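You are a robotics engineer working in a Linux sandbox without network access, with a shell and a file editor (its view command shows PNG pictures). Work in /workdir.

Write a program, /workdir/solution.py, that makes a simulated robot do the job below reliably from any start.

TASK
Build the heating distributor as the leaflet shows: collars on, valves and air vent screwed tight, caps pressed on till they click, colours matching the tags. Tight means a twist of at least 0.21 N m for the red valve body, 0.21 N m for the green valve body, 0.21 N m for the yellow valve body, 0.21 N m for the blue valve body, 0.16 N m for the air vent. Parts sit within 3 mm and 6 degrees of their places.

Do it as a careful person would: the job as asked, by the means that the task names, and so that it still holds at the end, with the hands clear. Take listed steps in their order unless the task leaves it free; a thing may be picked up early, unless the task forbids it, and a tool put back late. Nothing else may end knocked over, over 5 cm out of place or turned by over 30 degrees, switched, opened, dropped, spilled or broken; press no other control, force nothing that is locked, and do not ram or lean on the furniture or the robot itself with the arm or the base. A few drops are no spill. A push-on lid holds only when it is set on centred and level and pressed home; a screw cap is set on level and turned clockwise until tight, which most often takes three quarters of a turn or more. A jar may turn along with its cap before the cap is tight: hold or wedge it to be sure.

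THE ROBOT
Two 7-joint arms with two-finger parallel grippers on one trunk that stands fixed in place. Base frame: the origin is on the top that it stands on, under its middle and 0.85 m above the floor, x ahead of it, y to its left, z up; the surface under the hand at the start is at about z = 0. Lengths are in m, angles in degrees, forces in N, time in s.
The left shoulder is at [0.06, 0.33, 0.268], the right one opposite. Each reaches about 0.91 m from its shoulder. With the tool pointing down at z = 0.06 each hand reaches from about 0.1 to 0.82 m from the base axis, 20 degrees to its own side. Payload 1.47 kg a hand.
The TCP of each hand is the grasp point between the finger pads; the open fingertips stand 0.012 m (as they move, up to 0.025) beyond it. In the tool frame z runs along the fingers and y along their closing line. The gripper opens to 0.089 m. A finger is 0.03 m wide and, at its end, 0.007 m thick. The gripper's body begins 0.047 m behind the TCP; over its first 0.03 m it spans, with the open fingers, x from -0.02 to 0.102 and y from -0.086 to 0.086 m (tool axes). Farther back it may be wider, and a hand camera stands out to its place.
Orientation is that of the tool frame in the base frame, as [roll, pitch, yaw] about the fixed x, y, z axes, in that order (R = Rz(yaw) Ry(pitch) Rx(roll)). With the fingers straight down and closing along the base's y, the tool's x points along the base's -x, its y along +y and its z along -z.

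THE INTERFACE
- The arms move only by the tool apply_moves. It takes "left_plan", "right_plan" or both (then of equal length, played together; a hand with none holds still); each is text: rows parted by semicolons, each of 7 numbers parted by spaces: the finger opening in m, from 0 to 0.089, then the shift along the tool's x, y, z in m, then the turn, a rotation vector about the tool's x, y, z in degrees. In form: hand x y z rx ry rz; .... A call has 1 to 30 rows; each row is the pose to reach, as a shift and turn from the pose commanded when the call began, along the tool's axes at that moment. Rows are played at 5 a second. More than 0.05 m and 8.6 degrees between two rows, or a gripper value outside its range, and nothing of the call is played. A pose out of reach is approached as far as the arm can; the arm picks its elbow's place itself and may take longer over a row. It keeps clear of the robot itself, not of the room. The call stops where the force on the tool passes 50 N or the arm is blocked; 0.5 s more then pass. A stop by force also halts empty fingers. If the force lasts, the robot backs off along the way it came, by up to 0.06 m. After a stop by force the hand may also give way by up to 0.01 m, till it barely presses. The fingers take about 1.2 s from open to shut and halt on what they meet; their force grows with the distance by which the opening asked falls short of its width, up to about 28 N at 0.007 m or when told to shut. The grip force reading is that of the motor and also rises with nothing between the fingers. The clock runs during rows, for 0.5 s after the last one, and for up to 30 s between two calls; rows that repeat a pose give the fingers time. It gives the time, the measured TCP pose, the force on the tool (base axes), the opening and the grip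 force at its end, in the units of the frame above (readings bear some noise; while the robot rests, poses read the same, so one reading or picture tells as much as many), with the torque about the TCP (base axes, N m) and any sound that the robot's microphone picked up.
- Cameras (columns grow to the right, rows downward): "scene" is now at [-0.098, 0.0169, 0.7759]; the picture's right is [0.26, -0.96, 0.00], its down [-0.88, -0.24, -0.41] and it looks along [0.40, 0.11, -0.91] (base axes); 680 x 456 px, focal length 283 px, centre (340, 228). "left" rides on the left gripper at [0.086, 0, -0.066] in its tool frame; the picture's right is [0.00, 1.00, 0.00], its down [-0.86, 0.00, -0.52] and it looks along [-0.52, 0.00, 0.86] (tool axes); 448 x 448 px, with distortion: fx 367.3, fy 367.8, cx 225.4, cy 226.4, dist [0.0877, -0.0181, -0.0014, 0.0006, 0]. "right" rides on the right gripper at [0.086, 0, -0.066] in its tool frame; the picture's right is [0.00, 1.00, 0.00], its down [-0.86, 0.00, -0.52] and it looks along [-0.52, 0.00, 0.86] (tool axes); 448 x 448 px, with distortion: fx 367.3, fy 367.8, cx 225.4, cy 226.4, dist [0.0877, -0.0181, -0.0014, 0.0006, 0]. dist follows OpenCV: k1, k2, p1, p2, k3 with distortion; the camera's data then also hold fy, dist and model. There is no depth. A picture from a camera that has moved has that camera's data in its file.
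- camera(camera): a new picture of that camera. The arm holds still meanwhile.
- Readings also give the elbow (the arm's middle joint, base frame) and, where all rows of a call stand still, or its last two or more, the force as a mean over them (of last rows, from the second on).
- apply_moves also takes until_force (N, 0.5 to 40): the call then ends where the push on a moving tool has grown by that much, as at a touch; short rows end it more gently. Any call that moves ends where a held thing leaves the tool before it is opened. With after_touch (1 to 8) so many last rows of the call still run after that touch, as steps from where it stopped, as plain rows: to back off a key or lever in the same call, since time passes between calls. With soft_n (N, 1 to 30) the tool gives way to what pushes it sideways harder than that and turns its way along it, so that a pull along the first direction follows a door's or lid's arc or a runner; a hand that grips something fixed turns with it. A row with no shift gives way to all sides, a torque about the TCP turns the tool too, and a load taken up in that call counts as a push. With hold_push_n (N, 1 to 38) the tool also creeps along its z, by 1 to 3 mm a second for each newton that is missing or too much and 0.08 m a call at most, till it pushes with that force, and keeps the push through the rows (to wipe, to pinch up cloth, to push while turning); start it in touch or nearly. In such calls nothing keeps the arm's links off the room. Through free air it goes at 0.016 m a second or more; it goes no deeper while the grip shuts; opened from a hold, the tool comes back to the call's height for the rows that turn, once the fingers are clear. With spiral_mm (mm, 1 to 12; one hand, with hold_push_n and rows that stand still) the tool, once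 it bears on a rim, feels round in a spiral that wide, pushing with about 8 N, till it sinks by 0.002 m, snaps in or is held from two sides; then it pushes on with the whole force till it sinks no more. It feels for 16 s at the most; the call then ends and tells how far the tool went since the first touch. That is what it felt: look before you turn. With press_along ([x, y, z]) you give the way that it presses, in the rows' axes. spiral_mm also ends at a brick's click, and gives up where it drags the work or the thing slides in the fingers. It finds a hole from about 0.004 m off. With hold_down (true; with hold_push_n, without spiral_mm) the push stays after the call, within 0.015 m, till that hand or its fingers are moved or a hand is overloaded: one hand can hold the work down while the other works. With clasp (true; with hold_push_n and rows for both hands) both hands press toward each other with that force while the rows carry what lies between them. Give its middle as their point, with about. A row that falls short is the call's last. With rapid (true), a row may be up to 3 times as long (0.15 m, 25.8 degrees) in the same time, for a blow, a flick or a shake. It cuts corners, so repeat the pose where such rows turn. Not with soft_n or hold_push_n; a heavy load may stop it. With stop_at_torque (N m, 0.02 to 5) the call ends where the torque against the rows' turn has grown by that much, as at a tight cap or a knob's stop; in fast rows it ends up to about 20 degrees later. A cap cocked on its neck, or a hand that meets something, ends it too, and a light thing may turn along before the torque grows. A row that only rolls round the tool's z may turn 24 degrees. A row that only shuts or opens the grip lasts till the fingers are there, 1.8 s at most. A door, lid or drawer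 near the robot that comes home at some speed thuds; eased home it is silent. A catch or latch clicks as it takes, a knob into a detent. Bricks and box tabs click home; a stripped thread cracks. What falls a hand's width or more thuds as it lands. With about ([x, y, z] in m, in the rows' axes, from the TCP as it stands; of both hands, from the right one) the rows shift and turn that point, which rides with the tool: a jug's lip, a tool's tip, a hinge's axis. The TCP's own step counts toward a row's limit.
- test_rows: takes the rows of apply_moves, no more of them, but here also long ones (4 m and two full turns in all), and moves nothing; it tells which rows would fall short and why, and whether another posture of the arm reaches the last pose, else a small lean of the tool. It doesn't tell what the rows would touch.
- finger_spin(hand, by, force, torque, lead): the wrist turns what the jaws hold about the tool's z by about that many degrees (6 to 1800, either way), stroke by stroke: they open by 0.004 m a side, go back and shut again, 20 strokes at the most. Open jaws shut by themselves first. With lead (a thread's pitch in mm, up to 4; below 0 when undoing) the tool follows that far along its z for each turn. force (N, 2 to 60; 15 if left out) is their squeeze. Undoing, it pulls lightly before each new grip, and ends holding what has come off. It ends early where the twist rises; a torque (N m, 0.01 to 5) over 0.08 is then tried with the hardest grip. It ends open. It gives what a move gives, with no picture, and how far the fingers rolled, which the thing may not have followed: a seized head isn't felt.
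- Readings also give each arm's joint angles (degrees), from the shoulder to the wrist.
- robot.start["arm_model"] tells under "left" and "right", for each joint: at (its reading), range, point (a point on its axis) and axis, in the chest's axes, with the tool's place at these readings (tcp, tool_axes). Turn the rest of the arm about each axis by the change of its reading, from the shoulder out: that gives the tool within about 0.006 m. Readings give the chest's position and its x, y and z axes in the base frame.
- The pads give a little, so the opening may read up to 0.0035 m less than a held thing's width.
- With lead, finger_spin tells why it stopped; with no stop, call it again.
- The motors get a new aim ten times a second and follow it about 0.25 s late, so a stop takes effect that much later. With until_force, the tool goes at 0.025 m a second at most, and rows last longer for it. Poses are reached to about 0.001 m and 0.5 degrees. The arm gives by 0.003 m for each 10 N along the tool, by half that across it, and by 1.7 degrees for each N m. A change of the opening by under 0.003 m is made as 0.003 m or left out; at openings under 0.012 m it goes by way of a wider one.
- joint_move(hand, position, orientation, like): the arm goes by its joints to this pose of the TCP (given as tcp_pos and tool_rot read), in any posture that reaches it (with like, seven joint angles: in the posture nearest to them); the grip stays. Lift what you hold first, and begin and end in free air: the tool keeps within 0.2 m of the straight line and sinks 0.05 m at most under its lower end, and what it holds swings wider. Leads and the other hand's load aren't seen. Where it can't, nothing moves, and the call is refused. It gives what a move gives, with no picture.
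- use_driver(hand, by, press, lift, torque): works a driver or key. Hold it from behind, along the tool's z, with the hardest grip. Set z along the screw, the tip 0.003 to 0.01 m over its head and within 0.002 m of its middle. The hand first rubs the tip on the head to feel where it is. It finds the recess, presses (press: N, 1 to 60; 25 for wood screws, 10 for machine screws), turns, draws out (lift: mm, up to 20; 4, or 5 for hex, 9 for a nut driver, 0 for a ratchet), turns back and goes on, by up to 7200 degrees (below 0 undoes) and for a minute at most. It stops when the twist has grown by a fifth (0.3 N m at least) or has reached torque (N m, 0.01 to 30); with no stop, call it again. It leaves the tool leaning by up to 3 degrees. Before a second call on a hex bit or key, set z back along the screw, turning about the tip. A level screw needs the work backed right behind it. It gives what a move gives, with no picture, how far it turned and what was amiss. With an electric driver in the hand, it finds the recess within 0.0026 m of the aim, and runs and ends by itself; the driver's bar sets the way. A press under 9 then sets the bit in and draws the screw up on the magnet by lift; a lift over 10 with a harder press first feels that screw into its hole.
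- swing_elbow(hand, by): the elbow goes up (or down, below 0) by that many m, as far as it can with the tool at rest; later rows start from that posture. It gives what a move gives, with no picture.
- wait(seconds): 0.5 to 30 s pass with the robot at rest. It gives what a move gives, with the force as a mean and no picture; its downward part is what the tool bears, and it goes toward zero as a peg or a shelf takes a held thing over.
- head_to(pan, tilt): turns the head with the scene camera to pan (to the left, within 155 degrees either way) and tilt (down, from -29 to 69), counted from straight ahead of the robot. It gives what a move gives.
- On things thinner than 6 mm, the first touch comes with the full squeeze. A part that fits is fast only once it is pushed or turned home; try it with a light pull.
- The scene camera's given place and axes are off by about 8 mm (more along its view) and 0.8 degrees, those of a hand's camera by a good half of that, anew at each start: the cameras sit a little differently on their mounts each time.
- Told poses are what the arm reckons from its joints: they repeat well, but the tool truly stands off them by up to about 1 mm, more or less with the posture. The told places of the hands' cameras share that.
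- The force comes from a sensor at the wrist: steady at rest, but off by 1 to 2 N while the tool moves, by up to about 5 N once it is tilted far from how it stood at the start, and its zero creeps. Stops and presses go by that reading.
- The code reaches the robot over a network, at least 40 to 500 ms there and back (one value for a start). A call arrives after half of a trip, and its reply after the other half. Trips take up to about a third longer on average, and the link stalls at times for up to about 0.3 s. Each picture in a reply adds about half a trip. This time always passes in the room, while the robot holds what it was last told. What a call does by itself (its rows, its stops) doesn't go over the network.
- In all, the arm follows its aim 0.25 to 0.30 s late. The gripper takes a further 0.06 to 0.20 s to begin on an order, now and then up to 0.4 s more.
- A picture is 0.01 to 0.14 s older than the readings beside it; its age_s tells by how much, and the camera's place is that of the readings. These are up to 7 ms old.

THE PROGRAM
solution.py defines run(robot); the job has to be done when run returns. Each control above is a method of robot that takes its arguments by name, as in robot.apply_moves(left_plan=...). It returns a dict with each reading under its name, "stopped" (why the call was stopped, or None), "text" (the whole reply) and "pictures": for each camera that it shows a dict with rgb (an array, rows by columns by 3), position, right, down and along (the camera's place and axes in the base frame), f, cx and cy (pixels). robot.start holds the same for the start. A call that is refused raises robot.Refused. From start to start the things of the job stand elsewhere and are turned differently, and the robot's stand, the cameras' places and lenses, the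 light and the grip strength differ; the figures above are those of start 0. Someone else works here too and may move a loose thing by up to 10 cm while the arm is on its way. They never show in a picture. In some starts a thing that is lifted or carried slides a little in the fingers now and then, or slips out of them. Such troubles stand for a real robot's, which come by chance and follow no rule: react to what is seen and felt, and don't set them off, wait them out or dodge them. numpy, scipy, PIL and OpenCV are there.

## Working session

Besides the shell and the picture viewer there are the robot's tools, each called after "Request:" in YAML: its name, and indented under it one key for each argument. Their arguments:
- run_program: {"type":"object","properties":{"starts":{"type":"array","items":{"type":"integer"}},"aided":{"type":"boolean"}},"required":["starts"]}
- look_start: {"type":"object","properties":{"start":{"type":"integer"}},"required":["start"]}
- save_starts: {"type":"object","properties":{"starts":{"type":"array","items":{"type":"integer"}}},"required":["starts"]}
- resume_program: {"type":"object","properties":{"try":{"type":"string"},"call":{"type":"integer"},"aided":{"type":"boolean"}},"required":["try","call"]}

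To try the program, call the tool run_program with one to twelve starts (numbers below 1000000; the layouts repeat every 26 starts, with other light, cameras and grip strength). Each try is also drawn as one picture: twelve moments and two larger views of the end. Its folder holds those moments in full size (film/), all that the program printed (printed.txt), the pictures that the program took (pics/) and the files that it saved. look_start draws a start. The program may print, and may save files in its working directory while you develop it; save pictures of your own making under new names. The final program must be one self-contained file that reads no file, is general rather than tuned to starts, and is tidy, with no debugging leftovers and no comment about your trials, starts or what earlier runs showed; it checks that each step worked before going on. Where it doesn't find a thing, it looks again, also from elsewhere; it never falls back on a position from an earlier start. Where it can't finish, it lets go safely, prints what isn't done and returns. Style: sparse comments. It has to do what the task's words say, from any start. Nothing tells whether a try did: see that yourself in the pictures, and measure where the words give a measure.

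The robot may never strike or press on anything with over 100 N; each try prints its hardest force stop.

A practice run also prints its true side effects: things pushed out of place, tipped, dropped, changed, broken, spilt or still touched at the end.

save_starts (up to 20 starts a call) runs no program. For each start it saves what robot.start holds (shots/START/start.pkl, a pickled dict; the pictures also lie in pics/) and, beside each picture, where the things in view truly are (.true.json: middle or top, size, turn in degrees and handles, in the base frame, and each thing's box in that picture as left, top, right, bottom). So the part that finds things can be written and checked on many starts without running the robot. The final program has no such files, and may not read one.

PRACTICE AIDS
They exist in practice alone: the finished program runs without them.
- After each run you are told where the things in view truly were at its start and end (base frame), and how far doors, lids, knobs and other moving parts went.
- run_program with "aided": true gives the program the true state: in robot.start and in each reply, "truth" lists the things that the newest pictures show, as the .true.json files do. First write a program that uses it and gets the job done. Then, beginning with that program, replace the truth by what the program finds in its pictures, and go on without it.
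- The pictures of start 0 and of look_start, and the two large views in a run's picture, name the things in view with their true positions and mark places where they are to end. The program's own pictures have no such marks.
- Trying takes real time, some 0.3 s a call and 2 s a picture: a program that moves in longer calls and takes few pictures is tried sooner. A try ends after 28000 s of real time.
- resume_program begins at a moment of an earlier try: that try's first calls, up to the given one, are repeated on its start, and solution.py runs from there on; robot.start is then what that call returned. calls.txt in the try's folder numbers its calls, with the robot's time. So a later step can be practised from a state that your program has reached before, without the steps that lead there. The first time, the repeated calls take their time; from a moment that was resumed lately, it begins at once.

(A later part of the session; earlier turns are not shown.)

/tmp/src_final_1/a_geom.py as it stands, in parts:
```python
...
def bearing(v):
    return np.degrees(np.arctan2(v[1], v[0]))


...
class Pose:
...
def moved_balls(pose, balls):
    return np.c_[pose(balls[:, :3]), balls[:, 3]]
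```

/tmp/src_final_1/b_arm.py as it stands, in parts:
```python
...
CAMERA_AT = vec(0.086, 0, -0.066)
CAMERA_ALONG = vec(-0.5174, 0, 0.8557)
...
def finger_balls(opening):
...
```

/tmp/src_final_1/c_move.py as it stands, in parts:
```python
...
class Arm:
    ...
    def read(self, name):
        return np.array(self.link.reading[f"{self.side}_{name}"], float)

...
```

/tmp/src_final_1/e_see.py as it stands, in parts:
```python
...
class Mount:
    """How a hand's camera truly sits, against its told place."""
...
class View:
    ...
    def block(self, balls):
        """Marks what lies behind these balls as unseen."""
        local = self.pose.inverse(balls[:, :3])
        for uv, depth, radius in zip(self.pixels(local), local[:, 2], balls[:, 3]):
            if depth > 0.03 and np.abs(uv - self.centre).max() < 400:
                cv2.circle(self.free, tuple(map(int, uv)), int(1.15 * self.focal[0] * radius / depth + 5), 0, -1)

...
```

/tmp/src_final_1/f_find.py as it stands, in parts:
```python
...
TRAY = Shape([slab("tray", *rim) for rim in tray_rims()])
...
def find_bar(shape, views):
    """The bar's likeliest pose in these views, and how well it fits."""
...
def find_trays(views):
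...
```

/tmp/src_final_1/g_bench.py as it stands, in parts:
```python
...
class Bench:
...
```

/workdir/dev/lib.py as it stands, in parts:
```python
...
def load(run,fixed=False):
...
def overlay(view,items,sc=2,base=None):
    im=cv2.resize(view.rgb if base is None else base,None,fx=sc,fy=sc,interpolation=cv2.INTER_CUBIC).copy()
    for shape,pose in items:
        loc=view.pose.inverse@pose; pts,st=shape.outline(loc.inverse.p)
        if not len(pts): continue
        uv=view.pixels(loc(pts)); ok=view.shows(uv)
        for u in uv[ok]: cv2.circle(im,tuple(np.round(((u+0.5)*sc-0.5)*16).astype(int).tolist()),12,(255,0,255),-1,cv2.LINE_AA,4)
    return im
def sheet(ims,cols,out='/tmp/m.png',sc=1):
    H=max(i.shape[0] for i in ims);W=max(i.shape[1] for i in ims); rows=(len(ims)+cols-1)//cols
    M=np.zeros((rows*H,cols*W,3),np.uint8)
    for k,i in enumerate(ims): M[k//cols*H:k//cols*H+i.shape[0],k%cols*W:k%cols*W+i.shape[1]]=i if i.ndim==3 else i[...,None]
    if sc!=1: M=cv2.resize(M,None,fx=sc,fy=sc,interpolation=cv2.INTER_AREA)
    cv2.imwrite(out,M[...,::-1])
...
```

View /workdir/runs/034_start388508/film.png

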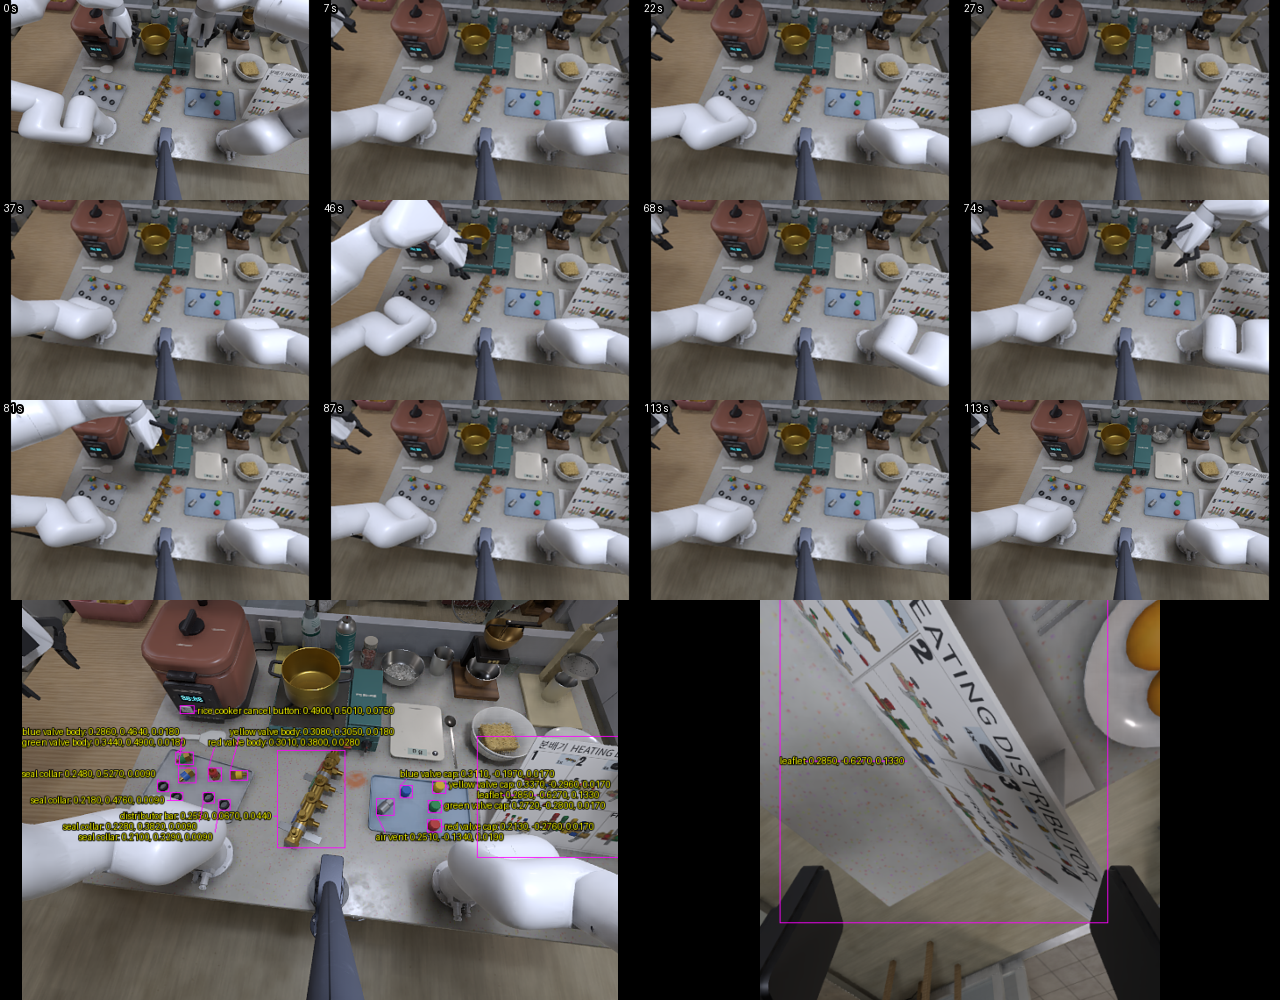

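```bash
cd /workdir; cat src/e_see.py; cat runs/034_start388508/pics/014_left.json; cat src/d_shape.py
```

```text
# ---------------------------------------------------------------- pictures


def nudge(x):
    """A pose from a shift and a rotation vector in degrees."""
    return Pose(x[:3], turn(x[3:6], 1))


def ramp(value, none, full):
    return np.clip((value - none) / (full - none), 0, 1)


class Mount:
    """How a hand's camera truly sits, against its told place."""

    def __init__(self):
        self.fix, self.measured = Pose(), False


class View:
    def __init__(self, picture, mount):
        self.mount, self.rgb = mount, picture["rgb"]
        axes = np.array([picture[name] for name in ("right", "down", "along")]).T
        self.told = Pose(picture["position"], Rotation.from_matrix(axes).as_matrix())
        self.focal, self.centre = vec(picture["f"], picture.get("fy", picture["f"])), vec(picture["cx"], picture["cy"])
        self.dist = np.array(picture.get("dist", np.zeros(5)), float)
        self.free = np.zeros(self.rgb.shape[:2], np.uint8)
        self.free[3:-3, 3:-3] = 1

    @property
    def pose(self):
        return self.told @ self.mount.fix

    @cached_property
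    def edges(self):
        """Edge strength against that round about, as a vector at twice the angle of the edge's normal."""
        image = cv2.GaussianBlur(self.rgb.astype(np.float32), (0, 0), 0.7)
        image = image @ np.float32([[0.33, 1.2, 0.5], [0.34, -1.2, 0.5], [0.33, 0, -1]])
        gx, gy = (cv2.Sobel(image, -1, *order, scale=0.125) for order in ((1, 0), (0, 1)))
        xx, xy, yy = (cv2.GaussianBlur((a * b).sum(2), (0, 0), 0.6) for a, b in ((gx, gx), (gx, gy), (gy, gy)))
        level = cv2.GaussianBlur(xx + yy, (0, 0), 4) + 2 * np.median(xx + yy) + 0.5
        return np.float32(np.dstack([xx - yy, 2 * xy]) / level[..., None])

    @cached_property
    def paints(self):
        """How much each pixel looks like each paint, from 0 to 1."""
        image = cv2.GaussianBlur(self.rgb, (0, 0), 0.9)
        size = int(self.scale(self.on_plane(self.centre, 0)) * 0.08 / 8) * 2 + 1
        ground = cv2.resize(cv2.medianBlur(image[::4, ::4].copy(), int(np.clip(size, 9, 61))), image.shape[1::-1])
        (hue, strength, light), (_, ground_strength, ground_light) = (
            cv2.split(cv2.cvtColor((np.float32(i) + 3) / 258, cv2.COLOR_RGB2HSV)) for i in (image, ground))
        shade = np.log(light / ground_light)

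        def coloured(middle, width, weakest):
            return ramp(np.abs(wrap(hue - middle)), width + 8, width) * ramp(strength, weakest, weakest + 0.12)

        gold = coloured(46, 11, 0.22)
        blue = np.maximum(coloured(222, 10, 0.3), coloured(226, 8, ground_strength + 0.05))
        glare = ramp(light, 0.88, 0.97) * ramp(np.abs(hue - 52), 30, 20) * ramp(strength, 0.04, 0.14)
        differs = np.maximum(ramp(np.abs(shade), 0.08, 0.25), ramp(ground_strength - strength, 0.04, 0.11))
        return dict(red=coloured(-4, 11, 0.17), green=coloured(145, 22, 0.14), blue=blue, yellow=gold,
                    brass=np.maximum(gold, glare), black=ramp(shade, -0.15, -0.45) * ramp(strength, 0.42, 0.3),
                    steel=differs * ramp(strength, 0.32, 0.22))

    def pixels(self, local):
        """Where points given in the camera's frame show."""
        xy = (local[..., :2] / np.maximum(local[..., 2:], 0.01)).clip(-1.2, 1.2)
        x, y, (k1, k2, p1, p2, k3) = xy[..., 0], xy[..., 1], self.dist
        r = x * x + y * y
        g = 1 + r * (k1 + r * (k2 + r * k3))
        bent = np.stack([x * g + 2 * p1 * x * y + p2 * (r + 2 * x * x),
                         y * g + 2 * p2 * x * y + p1 * (r + 2 * y * y)], -1)
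        return bent * self.focal + self.centre

    def project(self, points):
        return self.pixels(self.pose.inverse(points))

    def on_plane(self, uv, z):
        xy = cv2.undistortPoints(((uv - self.centre) / self.focal).reshape(1, 1, 2), np.eye(3), self.dist)
        pose = self.pose
        ray = pose.R @ np.r_[xy.ravel(), 1]
        return pose.p + ray * (z - pose.p[2]) / min(ray[2], -0.05)

    def scale(self, point):
        """Pixels to the metre at the point."""
        return self.focal[0] / max(self.pose.inverse(point)[2], 0.03)

    def block(self, balls):
        """Marks what lies behind these balls as unseen."""
        local = self.pose.inverse(balls[:, :3])
        for uv, depth, radius in zip(self.pixels(local), local[:, 2], balls[:, 3]):
            if depth > 0.03 and np.abs(uv - self.centre).max() < 400:
                cv2.circle(self.free, tuple(map(int, uv)), int(1.15 * self.focal[0] * radius / depth + 5), 0, -1)

    def shows(self, uv):
        return sample(self.free, uv, cv2.INTER_NEAREST) > 0


def sample(image, uv, method=cv2.INTER_LINEAR):
    grid = np.float32(uv if uv.ndim == 3 else uv[:, None])
    values = cv2.remap(image, grid, None, method)
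    return values if uv.ndim == 3 else values[:, 0]


def edge_profiles(view, shape, local, offsets):
    """The shape's visible edge points and, across each, how much the picture looks like such an edge."""
    points, steps = shape.outline(local.inverse.p)
    uv = view.pixels(local(points))
    tangent = view.pixels(local(points + steps)) - uv
    length = np.linalg.norm(tangent, axis=1)
    keep = view.shows(uv) & (length > 0.3) if len(uv) else []
    if np.sum(keep) < 5:
        return None
    points, uv, normal = points[keep], uv[keep], unit(tangent[keep])[:, ::-1] * (1, -1)
    across = uv[:, None] + offsets[:, None] * normal[:, None]
    double = np.c_[normal[:, 0] ** 2 - normal[:, 1] ** 2, 2 * normal[:, 0] * normal[:, 1]]
    response = np.einsum("nkj,nj->nk", sample(view.edges, across), double).clip(0) * view.shows(across)
    return points, uv, normal, np.minimum(length[keep], 6) / 6, response


def fit(shape, views, place, spread, blurs, start=None):
    """Lays the shape's edges on those of the views; place(x) is its pose in each camera's frame."""
    spread = np.array(spread, float)
    x = np.zeros(len(spread)) if start is None else np.array(start, float)
    for blur in blurs:
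        offsets = np.linspace(-1, 1, 29) * (3 * blur + 1)
        poses, probes = place(x), [place(x + 0.01 * d) for d in np.diag(spread)]
        slopes, weights, responses = [], [], []
        for i, view in enumerate(views):
            found = edge_profiles(view, shape, poses[i], offsets)
            if found:
                points, uv, normal, weight, response = found
                slopes.append(np.stack([((view.pixels(p[i](points)) - uv) * normal).sum(1) * 100 for p in probes], 1))
                weights.append(weight)
                responses.append(response ** 2)
        if not slopes:
            break
        J, weight, response = map(np.concatenate, (slopes, weights, responses))
        step = np.zeros(len(x))
        for _ in range(6):
            window = np.exp(-0.5 * ((offsets - (J @ step)[:, None]) / blur) ** 2) + 1e-9
            mass = (window * response).sum(1) + 1e-9
            trust = weight * mass / (mass + 0.7 * window.sum(1)) / (blur ** 2 + 1) * 0.3
            aim = (window * response) @ offsets / mass
            step = np.linalg.solve(J.T @ (J * trust[:, None]) + np.eye(len(x)), J.T @ (trust * aim) - x / spread)
        x = x + step * spread
    return x


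def agreement(shape, view, pose):
    """The share of the shape's visible edges that the picture bears out."""
    found = edge_profiles(view, shape, view.pose.inverse @ pose, vec(-0.6, 0, 0.6))
    return np.average(np.minimum(found[4].max(1) / 1.5, 1), weights=found[3]) if found else 0.0


def stencil(prisms, pose, project):
    """The corner of the patch that the prisms cover, and where each paint shows in it."""
    corners = [pose(prism.corners) for prism in prisms]
    drawn = np.split(project(np.vstack(corners)), np.cumsum([len(c) for c in corners])[:-1])
    corner = np.floor(np.vstack(drawn).min(0)).astype(int)
    patch = np.zeros(np.ceil(np.vstack(drawn).max(0) - corner + 1).astype(int)[::-1], np.uint8)
    paints = sorted({prism.paint for prism in prisms})
    for i in np.argsort([c[:, 2].max() for c in corners]):
        hull = cv2.convexHull(np.int32((drawn[i] - corner) * 16))
        cv2.fillConvexPoly(patch, hull, paints.index(prisms[i].paint) + 1, shift=4)
    return corner, {paint: np.float32(patch == i + 1) for i, paint in enumerate(paints)}


def window(image, corner, size):
    """A piece of the image, filled up with zeros beyond its borders."""
    shift = np.float32([[1, 0, -corner[0]], [0, 1, -corner[1]]])
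    return cv2.warpAffine(image, shift, tuple(map(int, size)), flags=cv2.INTER_NEAREST)


def peaks(image, apart, least, most):
    image, found = image.copy(), []
    while len(found) < most:
        _, height, _, where = cv2.minMaxLoc(image)
        if height < least:
            break
        found.append(vec(*where))
        cv2.circle(image, where, int(apart), float(least) - 1, -1)
    return found
{"position": [0.2624, 0.1261, 0.4398], "right": [-0.8677, 0.497, 0.0018], "down": [0.4967, 0.867, 0.0389], "along": [0.0178, 0.0347, -0.9993], "f": 367.3, "cx": 225.4, "cy": 226.4, "fy": 367.8, "dist": [0.0877, -0.0181, -0.0014, 0.0006, 0], "model": "radial", "age_s": 0.041}# ---------------------------------------------------------------- shapes

COLOURS = ("red", "green", "yellow", "blue")
STUD_X = (-0.095, -0.037, 0.021, 0.079)
VENT_X = 0.131
FEET_X = (-0.0655, 0.1065)
TUBE_Z, BOSS_Z, STUD_Z, VENT_STUD_Z = 0.042, 0.066, 0.088, 0.08


class Prism:
    """A convex piece between two rings of corners, with points along its edges."""

    def __init__(self, paint, lower, upper, smooth=False):
        self.paint, self.corners = paint, np.vstack([lower, upper])
        after = lambda ring: np.roll(ring, -1, 0)
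        sides = unit(np.cross(after(lower) - lower, upper - lower))
        top = unit(np.cross(lower[1] - lower[0], lower[2] - lower[1]))
        self.normals = np.vstack([sides, top, -top])
        self.levels = (self.normals * np.vstack([lower, upper[0], lower[0]])).sum(1)
        lid = np.tile(top, (len(lower), 1))
        a, b = np.vstack([lower, upper, lower]), np.vstack([after(lower), after(upper), upper])
        faces = np.stack([np.vstack([sides] * 3), np.vstack([-lid, lid, np.roll(sides, 1, 0)])], 1)
        length = np.linalg.norm(b - a, axis=1)
        counts = np.ceil(length / max(0.0025, length.max() / 60)).astype(int)
        edge = np.repeat(np.arange(len(a)), counts)
        share = np.concatenate([(np.arange(n) + 0.5) / n for n in counts])
        self.points = a[edge] + share[:, None] * (b - a)[edge]
        self.steps, self.faces = ((b - a) / counts[:, None])[edge], faces[edge]
        self.soft = smooth & (edge >= 2 * len(lower))

    def hides(self, points, eye):
        room = self.levels - 0.0003 - points @ self.normals.T
        rate = (eye - points) @ self.normals.T
        t = room / np.where(np.abs(rate) < 1e-9, 1e-9, rate)
        return np.where(rate <= -1e-9, t, 0).max(1).clip(0) < np.where(rate > -1e-9, t, 1).min(1)


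def rod(paint, width, z0, z1, frame=Pose(), sides=0, top=None):
    """Round, or with flat sides this far apart, one of them facing x."""
    count = sides or 24
    angles = (np.arange(count) + 0.5) * 2 * np.pi / count
    scale = 0.5 / np.cos(np.pi / count) ** (1 if sides else 0.67)
    rings = [frame(np.c_[w * scale * np.cos(angles), w * scale * np.sin(angles), np.full(count, z)])
             for w, z in ((width, z0), (top or width, z1))]
    return Prism(paint, *rings, smooth=not sides)


def slab(paint, low, high, frame=Pose()):
    ring = [(low[0], low[1]), (high[0], low[1]), (high[0], high[1]), (low[0], high[1])]
    return Prism(paint, *(frame([(*xy, z) for xy in ring]) for z in (low[2], high[2])))


class Shape:
    """The prisms whose edges show and, where they differ, those that hide what lies behind."""

    def __init__(self, prisms, solid=None):
        self.prisms, self.solid = prisms, solid or prisms
        edges = [np.concatenate([getattr(p, name) for p in prisms]) for name in ("points", "steps", "faces", "soft")]
        # A seam where two pieces run into each other doesn't show.
        _, which, counts = np.unique(edges[0].round(6), axis=0, return_inverse=True, return_counts=True)
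        self.points, self.steps, self.faces, self.soft = (values[counts[which.ravel()] == 1] for values in edges)

    def outline(self, eye):
        """Points on the edges that show from the eye, and the stretch of edge each stands for."""
        front = np.einsum("nij,nj->ni", self.faces, eye - self.points) > 0
        shown = np.flatnonzero(front.any(1) & ~(self.soft & front.all(1)))
        for prism in self.solid:
            shown = shown[~prism.hides(self.points[shown], eye)]
        return self.points[shown], self.steps[shown]


def ring(paint, width, bore, height):
    inner = rod(paint, bore, 0, height)
    inner.faces = inner.faces * (-1, -1, 1)
    pieces = []
    for angle in range(0, 360, 30):
        foot = np.array([turn(Z, angle + a)[:, 0] * w / 2
                         for a, w in ((-17, width), (17, width), (17, bore), (-17, bore))])
        pieces.append(Prism(paint, 1.02 * foot, 1.02 * foot + height * Z))
    return Shape([rod(paint, width, 0, height), inner], pieces)


def tag_pose(x):
    return Pose((x, -0.0235, 0.0408), turn(X, 62))


def bar_prisms(tags):
    along = Pose((0, 0, TUBE_Z), turn(Y, 90))
    prisms = [rod("brass", 0.0352, -0.122, 0.146, along), rod("brass", 0.039, -0.14, -0.122, along, 6),
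              rod("brass", 0.0275, -0.155, -0.14, along), rod("brass", 0.037, 0.146, 0.155, along, 6)]
    for x, tag in zip(STUD_X, tags):
        up, out = Pose((x, 0, 0)), Pose((x, 0, TUBE_Z), turn(X, -90))
        prisms += [rod("brass", 0.031, TUBE_Z, BOSS_Z, up), rod("brass", 0.0182, BOSS_Z, STUD_Z, up, top=0.0166),
                   rod("brass", 0.0196, 0.012, 0.03, out, 6), rod("brass", 0.0134, 0.03, 0.0483, out),
                   slab(tag, (-0.0188, -0.012, -0.001), (0.0188, 0.012, 0), tag_pose(x))]
    up = Pose((VENT_X, 0, 0))
    prisms += [rod("brass", 0.022, TUBE_Z, 0.0653, up), rod("brass", 0.0105, 0.0653, VENT_STUD_Z, up)]
    for x in FEET_X:
        prisms += [rod("steel", 0.0385, x - 0.007, x + 0.007, along),
                   slab("steel", (x - 0.0105, -0.0645, 0), (x + 0.0105, 0.0645, 0.003))]
    return prisms


class Kind:
    """A sort of part. Its frame lies in the middle of its foot, with z along its axis.

    A piece is paint, width, from and to which height, and maybe its number of flats and its width at the top.
    The fingers take the part from the height hold upwards, where it is girth wide."""

    def __init__(self, sort, colour, pieces, hold, girth, pitch=0, tight=0, shape=None, mouth=0):
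        self.sort, self.colour, self.pieces = sort, colour, pieces
        self.hold, self.girth, self.pitch, self.tight = hold, girth, pitch, tight
        self.name = f"{colour} {sort}" if colour else sort
        self.height, self.width = max(piece[3] for piece in pieces), max(piece[1] for piece in pieces)
        self.shape = shape or Shape(self.prisms(Pose()))
        self.tip = Shape(self.shape.prisms[-2 if colour else -1:], self.shape.solid)
        self.mouth = Shape([rod(colour, mouth, -0.0001, 0)], self.shape.solid) if mouth else None
        self.end_for_end = Pose((0, 0, self.height), turn(Y, 180))

    def prisms(self, frame):
        return [rod(paint, width, z0, z1, frame, *more) for paint, width, z0, z1, *more in self.pieces]


COLLAR = Kind("collar", None, [("black", 0.0305, 0, 0.01)], 0.0015, 0.031, shape=ring("black", 0.0303, 0.0202, 0.0098))
VENT = Kind("air vent", None, [("steel", 0.024, 0, 0.017, 6), ("steel", 0.03, 0.017, 0.046),
                               ("steel", 0.03, 0.046, 0.0495, 0, 0.022), ("black", 0.0085, 0.0495, 0.056)],
            hold=0.026, girth=0.03, pitch=0.002, tight=0.16)
VALVES = {c: Kind("valve", c, [("brass", 0.0277, 0, 0.0167, 6), (c, 0.027, 0.0167, 0.0333),
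                               (c, 0.027, 0.0333, 0.0346, 0, 0.0245), ("brass", 0.0118, 0.0346, 0.046),
                               ("brass", 0.0118, 0.046, 0.047, 0, 0.0091)],
                  hold=0.02, girth=0.027, pitch=0.002, tight=0.21) for c in COLOURS}
CAPS = {c: Kind("cap", c, [(c, 0.0303, 0, 0.0233), (c, 0.0303, 0.0233, 0.025, 0, 0.0265)],
                hold=0.0095, girth=0.0297, mouth=0.0126) for c in COLOURS}
```

```bash
cd /workdir; cat src/a_geom.py src/b_arm.py
```

```text
"""Builds the heating distributor: collars, valve bodies, air vent, caps."""
from collections import namedtuple
from functools import cached_property
from itertools import permutations, product

import cv2
import numpy as np
from scipy.spatial.transform import Rotation

# ---------------------------------------------------------------- geometry

X, Y, Z = np.eye(3)
DOWN = np.diag([-1.0, 1.0, -1.0])


def vec(*values):
    return np.array(values, float)


def unit(v):
    return v / (np.linalg.norm(v, axis=-1, keepdims=True) + 1e-12)


def turn(axis, degrees):
    return Rotation.from_rotvec(np.multiply(axis, degrees), degrees=True).as_matrix()


def rotvec(R):
    return Rotation.from_matrix(R).as_rotvec(degrees=True)


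def bearing(v):
    return np.degrees(np.arctan2(v[1], v[0]))


def wrap(angle, period=360):
    return (angle + period / 2) % period - period / 2


def angle_between(a, b):
    return np.degrees(np.arccos(np.clip(unit(a) @ unit(b), -1, 1)))


def aligning(a, b):
    """The least turn that takes one direction to the other."""
    return turn(unit(np.cross(a, b)), angle_between(a, b))


def flat_distance(a, b):
    return np.hypot(a[0] - b[0], a[1] - b[1])


class Pose:
    def __init__(self, p=(0, 0, 0), R=np.eye(3)):
        self.p, self.R = np.array(p, float), np.array(R, float)

    def __matmul__(self, other):
        return Pose(self.p + self.R @ other.p, self.R @ other.R)

    def __call__(self, points):
        return np.asarray(points) @ self.R.T + self.p

    def __add__(self, shift):
        return Pose(self.p + shift, self.R)

    @property
    def inverse(self):
        return Pose(-self.p @ self.R, self.R.T)

    @property
    def axis(self):
        return self.R[:, 2]


def turn_between(a, b):
    return np.degrees(np.arccos(np.clip(((a.R * b.R).sum() - 1) / 2, -1, 1)))


def tool_axes(heading, tilt=0.0, lean=0.0):
    """Fingers down, the camera looking towards heading; a positive tilt raises the camera, a lean one finger."""
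    return turn(Z, heading) @ turn(X, lean) @ turn(Y, tilt) @ DOWN


def heading_of(tool):
    return bearing(tool.R[:, 1]) - 90


# A box or, if round, a cylinder about its z.
Solid = namedtuple("Solid", "pose half round")


def box(low, high, frame=Pose()):
    low, high = vec(*low), vec(*high)
    return Solid(frame @ Pose((low + high) / 2), (high - low) / 2, False)


def cylinder(radius, z0, z1, frame):
    return Solid(frame @ Pose((0, 0, (z0 + z1) / 2)), vec(radius, radius, (z1 - z0) / 2), True)


def clearances(balls, solids):
    """The gap between each solid and each set of balls (sets, balls, x y z radius)."""
    gaps = np.full((len(solids), len(balls)), 0.05)
    low, high = (balls[..., :3] - balls[..., 3:]).min(1), (balls[..., :3] + balls[..., 3:]).max(1)
    for gap, solid in zip(gaps, solids):
        reach = np.abs(solid.pose.R) @ solid.half + 0.03
        sets = np.flatnonzero(((low < solid.pose.p + reach) & (high > solid.pose.p - reach)).all(1))
        if not len(sets):
            continue
        which, near = np.nonzero((np.abs(balls[sets, :, :3] - solid.pose.p) < reach + balls[sets, :, 3:]).all(2))
        which, near = sets[which], balls[sets[which], near]
        d = np.abs((near[:, :3] - solid.pose.p) @ solid.pose.R)
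        if solid.round:
            d = np.c_[np.hypot(d[:, 0], d[:, 1]) - solid.half[0], d[:, 2] - solid.half[2]]
        else:
            d = d - solid.half
        distance = np.linalg.norm(np.maximum(d, 0), axis=1) + np.minimum(d.max(1), 0)
        np.minimum.at(gap, which, distance - near[:, 3])
    return gaps


def clearance(balls, solids):
    return clearances(balls, solids).min(0)


def ball_gap(a, b):
    d = np.linalg.norm(a[:, :, None, :3] - b[:, None, :, :3], axis=-1)
    return (d - a[:, :, None, 3] - b[:, None, :, 3]).min((1, 2))


def moved_balls(pose, balls):
    return np.c_[pose(balls[:, :3]), balls[:, 3]]


# ---------------------------------------------------------------- the robot

OPEN = 0.089
CAMERA_AT = vec(0.086, 0, -0.066)
CAMERA_ALONG = vec(-0.5174, 0, 0.8557)
CAMERA_DIP = 58.85
PARKED = vec(11, -34, -42, 116, -22, 90)


class Trouble(Exception):
    """A step did not work out; the caller looks again and tries anew."""


class Refusal(Trouble):
    """The robot declined a call, and nothing moved."""


class Impasse(Exception):
    """The job can't be finished."""


def fingertip(opening):
    """How far the fingertips stand beyond the TCP."""
    return np.interp(opening, [0, 0.03, 0.045, 0.06, OPEN], [0.025, 0.025, 0.0238, 0.0215, 0.0125])


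def finger_balls(opening):
    tip, inner = fingertip(opening), opening / 2
    balls = []
    for side in (-1, 1):
        for x in (-0.0135, -0.0068, 0, 0.0068, 0.0135):
            for out, back in ((0.0015, 0.0015), (0.0055, 0.0015), (0.0035, 0.008), (0.0105, 0.0145)):
                balls.append((x, side * (inner + out), tip - back, 0.002 if back != 0.008 else 0.004))
        for x in (-0.009, 0, 0.009):
            balls += [(x, side * (inner + 0.006), tip - back, 0.0075) for back in (0.02, 0.03, 0.04)]
        knuckle = vec(0, side * (inner + 0.011), tip - 0.046)
        elbow = vec(0, side * (0.046 + 0.37 * opening), -0.046 - 0.22 * opening)
        balls += [(*(knuckle + k * (elbow - knuckle)), 0.013) for k in (0, 0.33, 0.66, 1)]
    return np.array(balls)


BODY_BALLS = np.array(
    [(0, y, -0.068, 0.027) for y in (-0.03, -0.01, 0.01, 0.03)]
    + [(0, y, z, r) for y in (-0.018, 0.018) for z, r in ((-0.095, 0.038), (-0.125, 0.042))]
    + [(0, 0, z, 0.047) for z in (-0.155, -0.185)]
    + [(x, y, z, 0.012) for x, z in ((0.094, -0.066), (0.102, -0.080), (0.078, -0.075), (0.087, -0.089))
       for y in (-0.011, 0.011)]
    + [(0.07, 0, -0.098, 0.012), (0.05, 0, -0.112, 0.012)]
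    + [(-0.051, y, z, 0.014) for y in (-0.011, 0.011) for z in (-0.087, -0.107)])


def hand_balls(opening):
    return np.vstack([finger_balls(opening), BODY_BALLS])


def hand_room(poses, opening, solids):
    """The hand's least gap to the solids and to the table, at each pose."""
    hand = hand_balls(opening)
    centres = hand[:, :3] @ vec(*(pose.R.T for pose in poses)) + vec(*(pose.p for pose in poses))[:, None]
    balls = np.concatenate([centres, np.broadcast_to(hand[:, 3:], (len(poses), len(hand), 1))], 2)
    return np.minimum(clearance(balls, solids), (balls[..., 2] - hand[:, 3])[:, hand[:, 3] > 0.01].min(1) - 0.008)


def backed(pose, z):
    """The tool drawn back along its fingers to this height."""
    return pose + pose.axis * (z - pose.p[2]) / pose.axis[2]


def look_pose(target, distance, heading, dip):
    R = tool_axes(heading, dip - CAMERA_DIP)
    return Pose(target - R @ (distance * CAMERA_ALONG + CAMERA_AT), R)


class Chain:
    """Kinematics and outline of one arm, for many postures at once."""

    def __init__(self, model, chest):
        self.q0, self.limits = np.array(model["at"]), np.array(model["range"])
        self.points, self.axes = np.array(model["point"]) + chest, unit(np.array(model["axis"]))
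        self.tool = Pose(model["tcp"] + chest, Rotation.from_matrix(np.array(model["tool_axes"]).T).as_matrix())
        self.cross = np.cross(self.axes[:, None], -np.eye(3)[None])
        shoulder, _, upper, elbow, wrist, _, flange = self.points
        a = self.axes
        fore = wrist + a[4] * ((elbow - wrist) @ a[4])
        hand = flange + a[6] * ((wrist - flange) @ a[6])

        def along(p, q, radius, steps, side=np.zeros(3)):
            return [(*(p + k * (q - p) + out * side), radius) for k, out in steps]

        # The joint housings stand out to one side, the opposite one on the left arm.
        side = -np.sign(shoulder[1]) * a
        self.links = [np.array(link) for link in (
            along(shoulder * vec(1, 1, 0), shoulder, 0.058, [(k, 0) for k in (0.1, 0.28, 0.46, 0.64, 0.82, 1)]),
            along(shoulder, upper, 0.056,
                  [(0, 0.04), (0, 0.095), (0.2, 0.08), (0.4, 0.04), (0.55, 0), (0.75, 0)], side[1]),
            along(upper, elbow, 0.054, [(0.3, 0), (1, 0), (1, 0.02)], -side[3]),
            along(elbow, fore, 0.05, [(0, 0.07), (0.6, 0.07)], -side[3])
            + along(fore, wrist, 0.052, [(0.1, 0.045), (0.22, 0.01), (0.36, 0), (0.5, 0)], -side[3]),
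            along(fore, wrist, 0.046, [(0.62, 0), (0.74, 0.025), (0.87, 0.055), (1, 0.06)], side[5]),
            along(wrist, hand, 0.05, [(0, 0), (0.5, 0), (1, 0)]) + along(hand, flange, 0.047, [(0.45, 0)]))]
        self.shoulder = shoulder

    def frames(self, q):
        R, t = np.broadcast_to(np.eye(3), (len(q), 3, 3)), np.zeros((len(q), 3))
        frames = []
        for point, K, a in zip(self.points, self.cross, np.radians(q - self.q0).T[:, :, None, None]):
            joint = R @ point + t
            R = R @ (np.eye(3) + np.sin(a) * K + (1 - np.cos(a)) * (K @ K))
            t = joint - R @ point
            frames.append((R, t, joint))
        return frames

    def tool_at(self, frames):
        R, t, _ = frames[-1]
        return R @ self.tool.p + t, R @ self.tool.R

    def pose(self, q):
        p, R = self.tool_at(self.frames(q[None]))
        return Pose(p[0], R[0])

    def solve(self, pose, seeds, rounds=40):
        """Postures near the seeds, and which of them reach the pose (one for all, or one for each)."""
        q = np.array(seeds, float)
        aim_p, aim_R = np.broadcast_to(pose.p, (len(q), 3)), np.broadcast_to(pose.R, (len(q), 3, 3))
        off = np.ones(len(q), bool)
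        for _ in range(rounds):
            rows = np.flatnonzero(off)
            frames = self.frames(q[rows])
            p, R = self.tool_at(frames)
            error = np.c_[aim_p[rows] - p, 0.3 * Rotation.from_matrix(aim_R[rows] @ R.transpose(0, 2, 1)).as_rotvec()]
            off[rows] = np.linalg.norm(error, axis=1) > 5e-4
            if not off.any():
                break
            axes = np.stack([f[0] @ a for f, a in zip(frames, self.axes)], 1)
            arms = p[:, None] - np.stack([f[2] for f in frames], 1)
            J = np.concatenate([np.cross(axes, arms), 0.3 * axes], 2)
            damped = J.transpose(0, 2, 1) @ J + 2e-4 * np.eye(6)
            step = np.degrees(J @ np.linalg.solve(damped, error[:, :, None]))[..., 0]
            q[rows] += step * np.minimum(1, 25 / (np.abs(step).max(1, keepdims=True) + 1e-9))
            q[:, 6] = wrap(q[:, 6])
            q[:, :6] = np.clip(q[:, :6], self.limits[:6, 0] + 4, self.limits[:6, 1] - 4)
        return q, ~off & (np.abs(q[:, 6]) < self.limits[6, 1] - 4)

    def balls(self, q, tool_balls):
        """The balls of each link and, last, those of the hand."""
        frames = self.frames(q)
        placed = []
        for (R, t, _), link in zip(frames, self.links + [moved_balls(self.tool, tool_balls)]):
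            centres = link[:, :3] @ R.transpose(0, 2, 1) + t[:, None]
            placed.append(np.concatenate([centres, np.broadcast_to(link[:, 3:], (len(q), len(link), 1))], 2))
        return placed
```

```bash
cd /workdir; cat src/c_move.py; sed -n 262,315p src/h_job.py
```

```text
Way = namedtuple("Way", "cost index pose posture")


class Arm:
    """One arm: its readings, its clearances and its moves."""

    WEIGHTS = vec(1, 1, 1, 0.8, 0.6, 0.6, 0.25)

    def __init__(self, link, side):
        self.link, self.side = link, side
        self.chain = Chain(link.robot.start["arm_model"][side], np.array(link.reading["chest position"]))
        self.opening, self.mount = OPEN, Mount()
        self.held = self.other = None
        self.gripped = 0
        self.random = np.random.default_rng(0)
        self.parked = np.concatenate(self.chain.balls(np.r_[PARKED, 0][None], BODY_BALLS), 1)

    def read(self, name):
        return np.array(self.link.reading[f"{self.side}_{name}"], float)

    @property
    def pose(self):
        return Pose(self.read("tcp_pos"), Rotation.from_euler("xyz", self.read("tool_rot"), degrees=True).as_matrix())

    @property
    def q(self):
        q, there = self.chain.solve(self.pose, [self.read("joint angles")], 4)
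        return q[0] if there[0] else self.read("joint angles")

    @property
    def balls(self):
        return np.concatenate(self.chain.balls(self.read("joint angles")[None], BODY_BALLS), 1)

    @property
    def load(self):
        return self.held.balls(0.016) if self.held else np.zeros((0, 4))

    @property
    def width(self):
        return float(self.read("opening"))

    @property
    def holds_upright(self):
        return (self.pose @ self.held.pose).axis[2] > 0.9

    @property
    def lost_hold(self):
        return self.held is not None and self.width < 0.5 * self.gripped

    @property
    def weight(self):
        return -self.read("contact_force")[2]

    @property
    def twist(self):
        """The torque against a clockwise turn, seen from above."""
        return self.read("ft_torque")[2]

    def gaps(self, q, solids, hand=True, later=False):
        """Room to spare in each posture: to each solid, the table, the arm itself and the other arm (later, parked)."""
        tool = np.vstack([hand_balls(self.width), self.load])
        links = self.chain.balls(q, np.vstack([BODY_BALLS, tool[::4]]))
        arm = np.concatenate(links[1:6], 1)
        gaps = [clearances(arm, solids) - 0.012, (arm[..., 2] - arm[..., 3]).min(1) - 0.025,
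                ball_gap(np.concatenate(links[4:], 1), np.concatenate(links[:2], 1)) - 0.008,
                ball_gap(np.concatenate([arm, links[6]], 1), self.other.parked if later else self.other.balls) - 0.022]
        if hand:
            gaps.append(clearances(self.chain.balls(q, tool)[6], solids))
        return np.vstack(gaps)

    def awkwardness(self, q):
        slack = np.minimum(q - self.chain.limits[:, 0], self.chain.limits[:, 1] - q)
        return (2 * np.maximum(18 - slack, 0).sum(1) + 2 * np.maximum(20 - q[:, 5], 0)
                + np.maximum(np.abs(q[:, [1, 2, 4]]) - (70, 70, 80), 0).sum(1))

    def tracks(self, paths):
        """Runs of postures through these short paths of poses, and the path that each belongs to."""
        tries = int(np.clip(400 // len(paths), 5, 20))
        index = np.repeat(np.arange(len(paths)), tries)
        swivel = self.random.uniform(-75, 75, len(index))
        q = vec(0, -35, 0, 120, 0, 85, 0) + np.outer(swivel, (1, 0, -0.8, 0, -0.5, 0, 0))
        q += self.random.normal(size=q.shape) * (10, 20, 10, 10, 15, 10, 80)
        q[:, 0] += vec(*(bearing(path[0].p - self.chain.shoulder) for path in paths))[index] * self.chain.axes[0, 2]
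        q[::tries], track = self.q, []
        for poses in zip(*paths):
            aim = Pose(vec(*(pose.p for pose in poses))[index], vec(*(pose.R for pose in poses))[index])
            solved, there = self.chain.solve(aim, q)
            if track:
                there &= np.abs(solved - q).max(1) < 70
            track, index, q = [t[there] for t in track + [solved]], index[there], solved[there]
            if not len(q):
                break
        return track, index

    def strain(self, paths, solids):
        """What each path would cost at a later time; infinite where the arm can't run through it."""
        costs = np.full(len(paths), np.inf)
        track, index = self.tracks(paths) if paths else ([], [])
        if len(index):
            gap = np.min([self.gaps(q, solids, hand=False, later=True) for q in track], (0, 1))
            cost = np.max([self.awkwardness(q) for q in track], 0) + 2500 * np.maximum(0.025 - gap, 0)
            np.minimum.at(costs, index[gap > 0], cost[gap > 0])
        return costs

    def ways(self, paths, solids, aloft, tolls=0):
        """Clear ways to run through one of these paths, cheapest first.

        The first pose of a path has to be clear of aloft, the others of solids."""
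        track, index = self.tracks(paths) if paths else ([], [])
        if not len(index):
            return []
        cost = (np.linalg.norm((track[0] - self.q) * self.WEIGHTS, axis=1) * 0.3
                + np.broadcast_to(tolls, len(paths))[index] + np.max([self.awkwardness(q) for q in track], 0))
        ways = []
        for rows in np.array_split(np.argsort(cost), len(cost) // 60 + 1):
            gap = np.min([self.gaps(q[rows], solids, hand=False) for q in track], (0, 1))
            free = (gap > 0) & (self.gaps(track[0][rows], aloft) > 0).all(0)
            ways += [Way(cost[i] + 2500 * max(0.025 - g, 0), index[i], paths[index[i]][0], track[0][i])
                     for i, g in zip(rows[free], gap[free])]
            if len(ways) >= 25:
                break
        return sorted(ways, key=lambda way: way.cost)

    def can_follow(self, path, solids):
        """Whether straight moves lead from here through these poses, with the arm clear."""
        q = self.q[None]
        for pose in path:
            before, (q, there) = q, self.chain.solve(pose, q)
            if not there[0] or np.abs(q - before).max() > 70 or self.gaps(q, solids, hand=False).min() < -0.006:
                return False
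        return True

    def raised(self, q, rise):
        pose = self.chain.pose(q)
        higher, there = self.chain.solve(pose + rise * Z, [q])
        return higher[0] if there[0] else q

    def route(self, goal, solids, effort):
        """Postures to pass on the way; nothing is neared more than it is at either end."""
        start = self.q
        least = np.minimum(self.gaps(vec(start, goal), solids).min(1) - 0.002, 0.006 if effort else 0.012)
        least[:len(solids)] = np.minimum(least[:len(solids)], 0.012 - 0.0001 * effort)

        def passable(*stops):
            legs = (np.linspace(a, b, int(np.abs((b - a) * self.WEIGHTS).max() / 2.5) + 3)
                    for a, b in zip(stops, stops[1:]))
            return all((self.gaps(leg, solids).min(1) > least).all() for leg in legs)

        if passable(start, goal):
            return [goal]
        heights, trees = [self.chain.pose(q).p[2] for q in (start, goal)], ([[start]], [[goal]])
        for level in np.minimum(max(heights) + vec(0, 0.04, 0.09, 0.16), 0.36):
            up, over = (self.raised(q, level - z) for q, z in zip((start, goal), heights))
            if passable(start, up) and passable(over, goal):
                if passable(up, over):
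                    return [up, over, goal]
                trees[0].append([start, up])
                trees[1].append([goal, over])
        # Random steps grow from both ends until two of them can be joined.
        for count in range(effort):
            grown, facing = trees[count % 2], trees[1 - count % 2]
            path = grown[self.random.integers(len(grown))]
            steps = path[-1] + (facing[0][0] - path[-1]) * self.random.uniform(-0.1, 0.5, (12, 1))
            steps += self.random.normal(size=(12, 7)) * 14
            steps = np.clip(steps, self.chain.limits[:, 0] + 10, self.chain.limits[:, 1] - 10)
            step = steps[np.argmax(self.gaps(steps, solids).T.clip(max=0.03).sum(1))]
            if passable(path[-1], step):
                grown.append(path + [step])
                other = min(facing, key=lambda other: np.linalg.norm((other[-1] - step) * self.WEIGHTS))
                if passable(step, other[-1]):
                    return (grown[-1] + other[::-1])[::-1 if count % 2 else 1][1:]
        return None

    def travel(self, ways, solids):
        """Goes to the start of the first way that can be got to, and returns that way."""
        for effort, way in product((0, 40, 200), ways[:3] + ways[3:24:4]):
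            route = self.route(way.posture, solids, effort)
            if route is None:
                continue
            here, stops = self.q, []
            for q in route:
                pieces = int(np.ceil((np.abs((q - here) * self.WEIGHTS).max() - 0.5) / 60))
                stops += list(np.linspace(here, q, pieces + 1)[1:])
                here = q
            try:
                for i, q in enumerate(stops):
                    self.swing(way.pose if i == len(stops) - 1 else self.chain.pose(q), q)
                return way
            except Refusal:
                continue
        raise Trouble(f"no clear way for the {self.side} arm")

    def swing(self, pose, posture):
        if self.link.call("joint_move", hand=self.side, position=pose.p.tolist(), like=posture.tolist(),
                          orientation=Rotation.from_matrix(pose.R).as_euler("xyz", degrees=True).tolist())["stopped"]:
            raise Trouble(f"the {self.side} arm was stopped on its way")

    def play(self, rows, **options):
        """Rows of opening, shift and turn; tells whether the call ended early."""
        plan = ";".join(" ".join(f"{v:.5f}" for v in row) for row in rows)
        self.opening = rows[-1][0]
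        return bool(self.link.call("apply_moves", **{f"{self.side}_plan": plan}, **options)["stopped"])

    def slide(self, pose, step=0.02, opening=None, **options):
        """A straight move of the tool; tells whether it was stopped."""
        offset = self.pose.inverse @ pose
        spin = rotvec(offset.R)
        count = int(np.clip(np.ceil(max(np.linalg.norm(offset.p) / step, np.linalg.norm(spin) / 7)), 1, 30))
        opening = self.opening if opening is None else opening
        return self.play([np.r_[opening, offset.p * k, spin * k] for k in np.arange(1, count + 1) / count], **options)

    def is_at(self, pose, within, degrees):
        here = self.pose
        return np.linalg.norm(pose.p - here.p) < within and turn_between(here, pose) < degrees

    def settle(self, pose, opening=None, within=0.0008):
        for attempt in range(3):
            if self.is_at(pose, within, 0.7) and (attempt or opening is None):
                return
            if self.slide(pose + 0.35 * bool(attempt) * (self.pose.p - pose.p), 0.015, opening):
                raise Trouble(f"the {self.side} hand met something")
        if not self.is_at(pose, 0.003, 3):
            raise Trouble(f"the {self.side} hand fell short")

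    def feel(self, point, slow, force, along=-Z):
        """Lines up with the point and moves towards it, slowly over the last stretch; tells whether it touched."""
        pose = self.pose
        length = max((point - pose.p) @ along, 0.002)
        slow = min(slow, length)
        left = np.r_[np.linspace(length, slow, int(np.ceil((length - slow) / 0.03)) + 1)[1:],
                     np.linspace(slow, 0, int(np.clip(np.ceil(slow / 0.002), 1, 22)) + 1)[1:]]
        shifts = pose.inverse(point - np.outer(left, along))
        return self.play([np.r_[self.opening, shift, 0, 0, 0] for shift in shifts], until_force=force)

    def rise(self, z):
        pose = self.pose
        if pose.p[2] < z - 0.002 and self.slide(pose + (z - pose.p[2]) * Z, 0.025):
            raise Trouble(f"the {self.side} hand was stopped as it rose")

    def arc(self, solids, opening):
        """How far the hand can roll back and ahead from where it is."""
        rolls = np.arange(-330, 331, 10)
        q = self.q + np.outer(rolls * np.sign(self.chain.axes[6] @ self.chain.tool.axis), np.eye(7)[6])
        *links, hand = self.chain.balls(q, hand_balls(opening))
        body = hand[:, -len(BODY_BALLS):]
        gap = np.min([clearance(hand, solids), ball_gap(body, np.concatenate(links[:2], 1)),
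                      ball_gap(body, self.other.balls) - 0.008], 0)
        barred = (np.abs(q[:, 6]) > self.chain.limits[6, 1] - 12) | (gap < min(0.001, gap[rolls == 0][0] - 0.001))
        return rolls[barred & (rolls < 0)].max(initial=-340) + 10, rolls[barred & (rolls > 0)].min(initial=340) - 10

    def roll(self, degrees, step=23, **options):
        angles = np.linspace(0, degrees, int(np.ceil(abs(degrees) / step)) + 1)[1:]
        return len(angles) > 0 and self.play([(self.opening, 0, 0, 0, 0, 0, angle) for angle in angles], **options)

    def grip(self, opening):
        self.play([np.r_[opening, np.zeros(6)]])

    def look(self):
        view = View(self.link.call("camera", camera=self.side)["pictures"][self.side], self.mount)
        view.block(moved_balls(self.pose, finger_balls(self.width)))
        if not self.held:
            view.block(np.vstack([self.other.balls[0], self.chain.links[0]]))
        return view


class Link:
    """Calls the robot and keeps its latest readings and what it heard."""

    def __init__(self, robot):
        self.robot, self.reading, self.heard = robot, robot.start, ""

    def call(self, name, **arguments):
        try:
            reply = getattr(self.robot, name)(**arguments)
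        except self.robot.Refused as refusal:
            raise Refusal(f"{name} was refused: {refusal}") from None
        if "left_tcp_pos" in reply:
            self.reading = reply
        self.heard += " ".join(line for line in reply["text"].splitlines() if line.startswith("heard"))
        return reply


            arm.feel(end.p - 0.005 * Z, 0.025, 4)
        self.check_hold(arm)
        print("      down", round(1e3 * (arm.pose.p[2] - end.p[2]), 1), file=LOG)  #dbg
        if arm.pose.p[2] > end.p[2] + 0.012:
            bench.cluttered.append(end(held.middle) * vec(1, 1, 0))
            raise Trouble(f"something is in the way of the {held.kind.name}")
        placed = Part(held.kind, arm.pose @ held.pose, 0.3)
        placed.handled = held.handled
        arm.grip(arm.width + 0.014)
        arm.held = None
        bench.parts.append(placed)
        self.withdraw(arm)

    def check_hold(self, arm):
        if arm.lost_hold:
            raise Trouble(f"the {arm.held.kind.name} slipped out of the fingers")

    # ------------------------------------------------------------ mounting

    def mount(self, arm, seats):
        """Sets the held part on the first of the seats that it can be brought to."""
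        bench, kind = self.bench, arm.held.kind
        seat = min(seats, key=lambda seat: (seat.misses, seat.x))
        for attempt in range(4):
            def over(yaw, z):
                return bench.bar @ Pose((seat.x, 0, z), turn(Z, yaw)) @ arm.held.pose.inverse

            solids, yaws = bench.solids(seat.x), np.arange(0, 360, 15)
            room = hand_room([over(yaw, seat.start) for yaw in yaws], kind.girth + 0.012, solids)
            yaws, room = yaws[room > 0.001], room[room > 0.001]
            tolls = 3000 * np.maximum(0.01 - room, 0) + 40 * attempt * arm.random.random(len(yaws))
            paths = [[over(yaw, CLEAR_Z + 0.012), over(yaw, seat.start)] for yaw in yaws]
            arm.travel(arm.ways(paths, solids, bench.aloft, tolls), bench.aloft)
            self.check_hold(arm)
            view = arm.look()
            if not measure_held(arm, view, 0.15 if attempt else 0.03):
                raise Trouble(f"the {kind.name} has shifted in the fingers")
            view.block(moved_balls(arm.pose, arm.load))
            if not bench.follow_bar(view):
                self.seek_bar(arm)
            elif self.set_on(arm, seat):
                return seat
            else:
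                seat.misses += 1
                self.withdraw(arm)
        raise Trouble(f"the {kind.name} did not go onto its place")

    def set_on(self, arm, seat):
        """Lowers the held part onto the seat; tells whether it came to rest at the right height."""
        held, stud = arm.held, self.bench.bar((seat.x, 0, 0))
        axis = (arm.pose @ held.pose).axis
        tool = Pose(R=aligning(axis, Z) @ arm.pose.R)
        tool = tool + (stud - tool(held.pose.p))
        arm.settle(tool + max(seat.entry + 0.012, CLEAR_Z) * Z)
```

```bash
cd /workdir; cat > dev/final_views.py <<'EOF'
exec(open('/workdir/dev/lib.py').read())
TOOL_FROM_CAM=Pose(CAMERA_AT,np.array([[0,1,0],[-0.8557,0,-0.5174],CAMERA_ALONG]).T).inverse
def raw_views(run,opening=0.089,mounts=None):
    M=mounts or {c:Mount() for c in ('left','right')}; V=[]
    for f in sorted(glob.glob(f'/workdir/runs/{run}/pics/*_*.png'),key=lambda f:int(os.path.basename(f).split('_')[0])):
        n,cam=os.path.basename(f)[:-4].split('_')[:2]
        if cam=='scene' or int(n)==0: continue
        v=View(dict(json.load(open(f[:-4]+'.json')),rgb=cv2.imread(f)[...,::-1].copy()),M[cam]); v.n,v.cam=int(n),cam
        v.tool=v.told@TOOL_FROM_CAM; v.block(moved_balls(v.tool,finger_balls(opening))); V.append(v)
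    return V,M
EOF
cat > /tmp/t1.py <<'EOF'
exec(open('/workdir/dev/final_views.py').read())
V,M=raw_views('034_start388508')
print([(v.n,v.cam) for v in V])
for n in (6,13,len(V)):
    vs=V[:n]
    b,q=find_bar(Bench().shape,vs); T=find_trays(vs)
    print(n,'bar',b.p.round(3),round(q,2),[(round(q,2),p.p.round(3).tolist(),round(bearing(p.R[:,0]))) for q,p in T])
ims=[overlay(v,[(TRAY,p) for q,p in T[:2]],1) for v in V[:12]]
sheet(ims,4)
EOF
export OMP_NUM_THREADS=1 OPENBLAS_NUM_THREADS=1; python3 /tmp/t1.py
```

```text
[(6, 'right'), (8, 'right'), (10, 'right'), (14, 'left'), (16, 'left'), (19, 'left'), (22, 'left'), (25, 'left'), (27, 'left'), (29, 'left'), (32, 'left'), (35, 'right'), (38, 'right'), (40, 'right'), (43, 'right'), (45, 'right'), (47, 'right'), (50, 'right'), (55, 'left'), (57, 'left'), (59, 'left'), (62, 'left'), (65, 'left'), (67, 'left')]
6 bar [0.254 0.07  0.   ] 0.79 [(np.float64(0.75), [0.268, -0.234, 0.0], 90), (np.float64(0.55), [0.279, 0.426, 0.0], 79), (np.float64(0.4), [0.389, 0.741, 0.0], 179), (np.float64(0.35), [0.237, 0.742, 0.0], 0), (np.float64(0.27), [0.311, 0.173, 0.0], 167)]
13 bar [0.215 0.083 0.   ] 0.8 [(np.float64(0.76), [0.268, -0.234, 0.0], 90), (np.float64(0.42), [0.27, 0.422, 0.0], 78), (np.float64(0.26), [0.313, 0.17, 0.0], 165), (np.float64(0.24), [0.313, 0.559, 0.0], 0), (np.float64(0.24), [0.136, 0.829, 0.0], 89)]
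24 bar [0.255 0.071 0.   ] 0.79 [(np.float64(0.77), [0.269, -0.234, 0.0], 90), (np.float64(0.41), [0.273, 0.422, 0.0], 79), (np.float64(0.26), [0.315, 0.171, 0.0], 165), (np.float64(0.25), [0.296, 0.558, 0.0], 0), (np.float64(0.18), [0.427, 0.837, 0.0], 102)]
```

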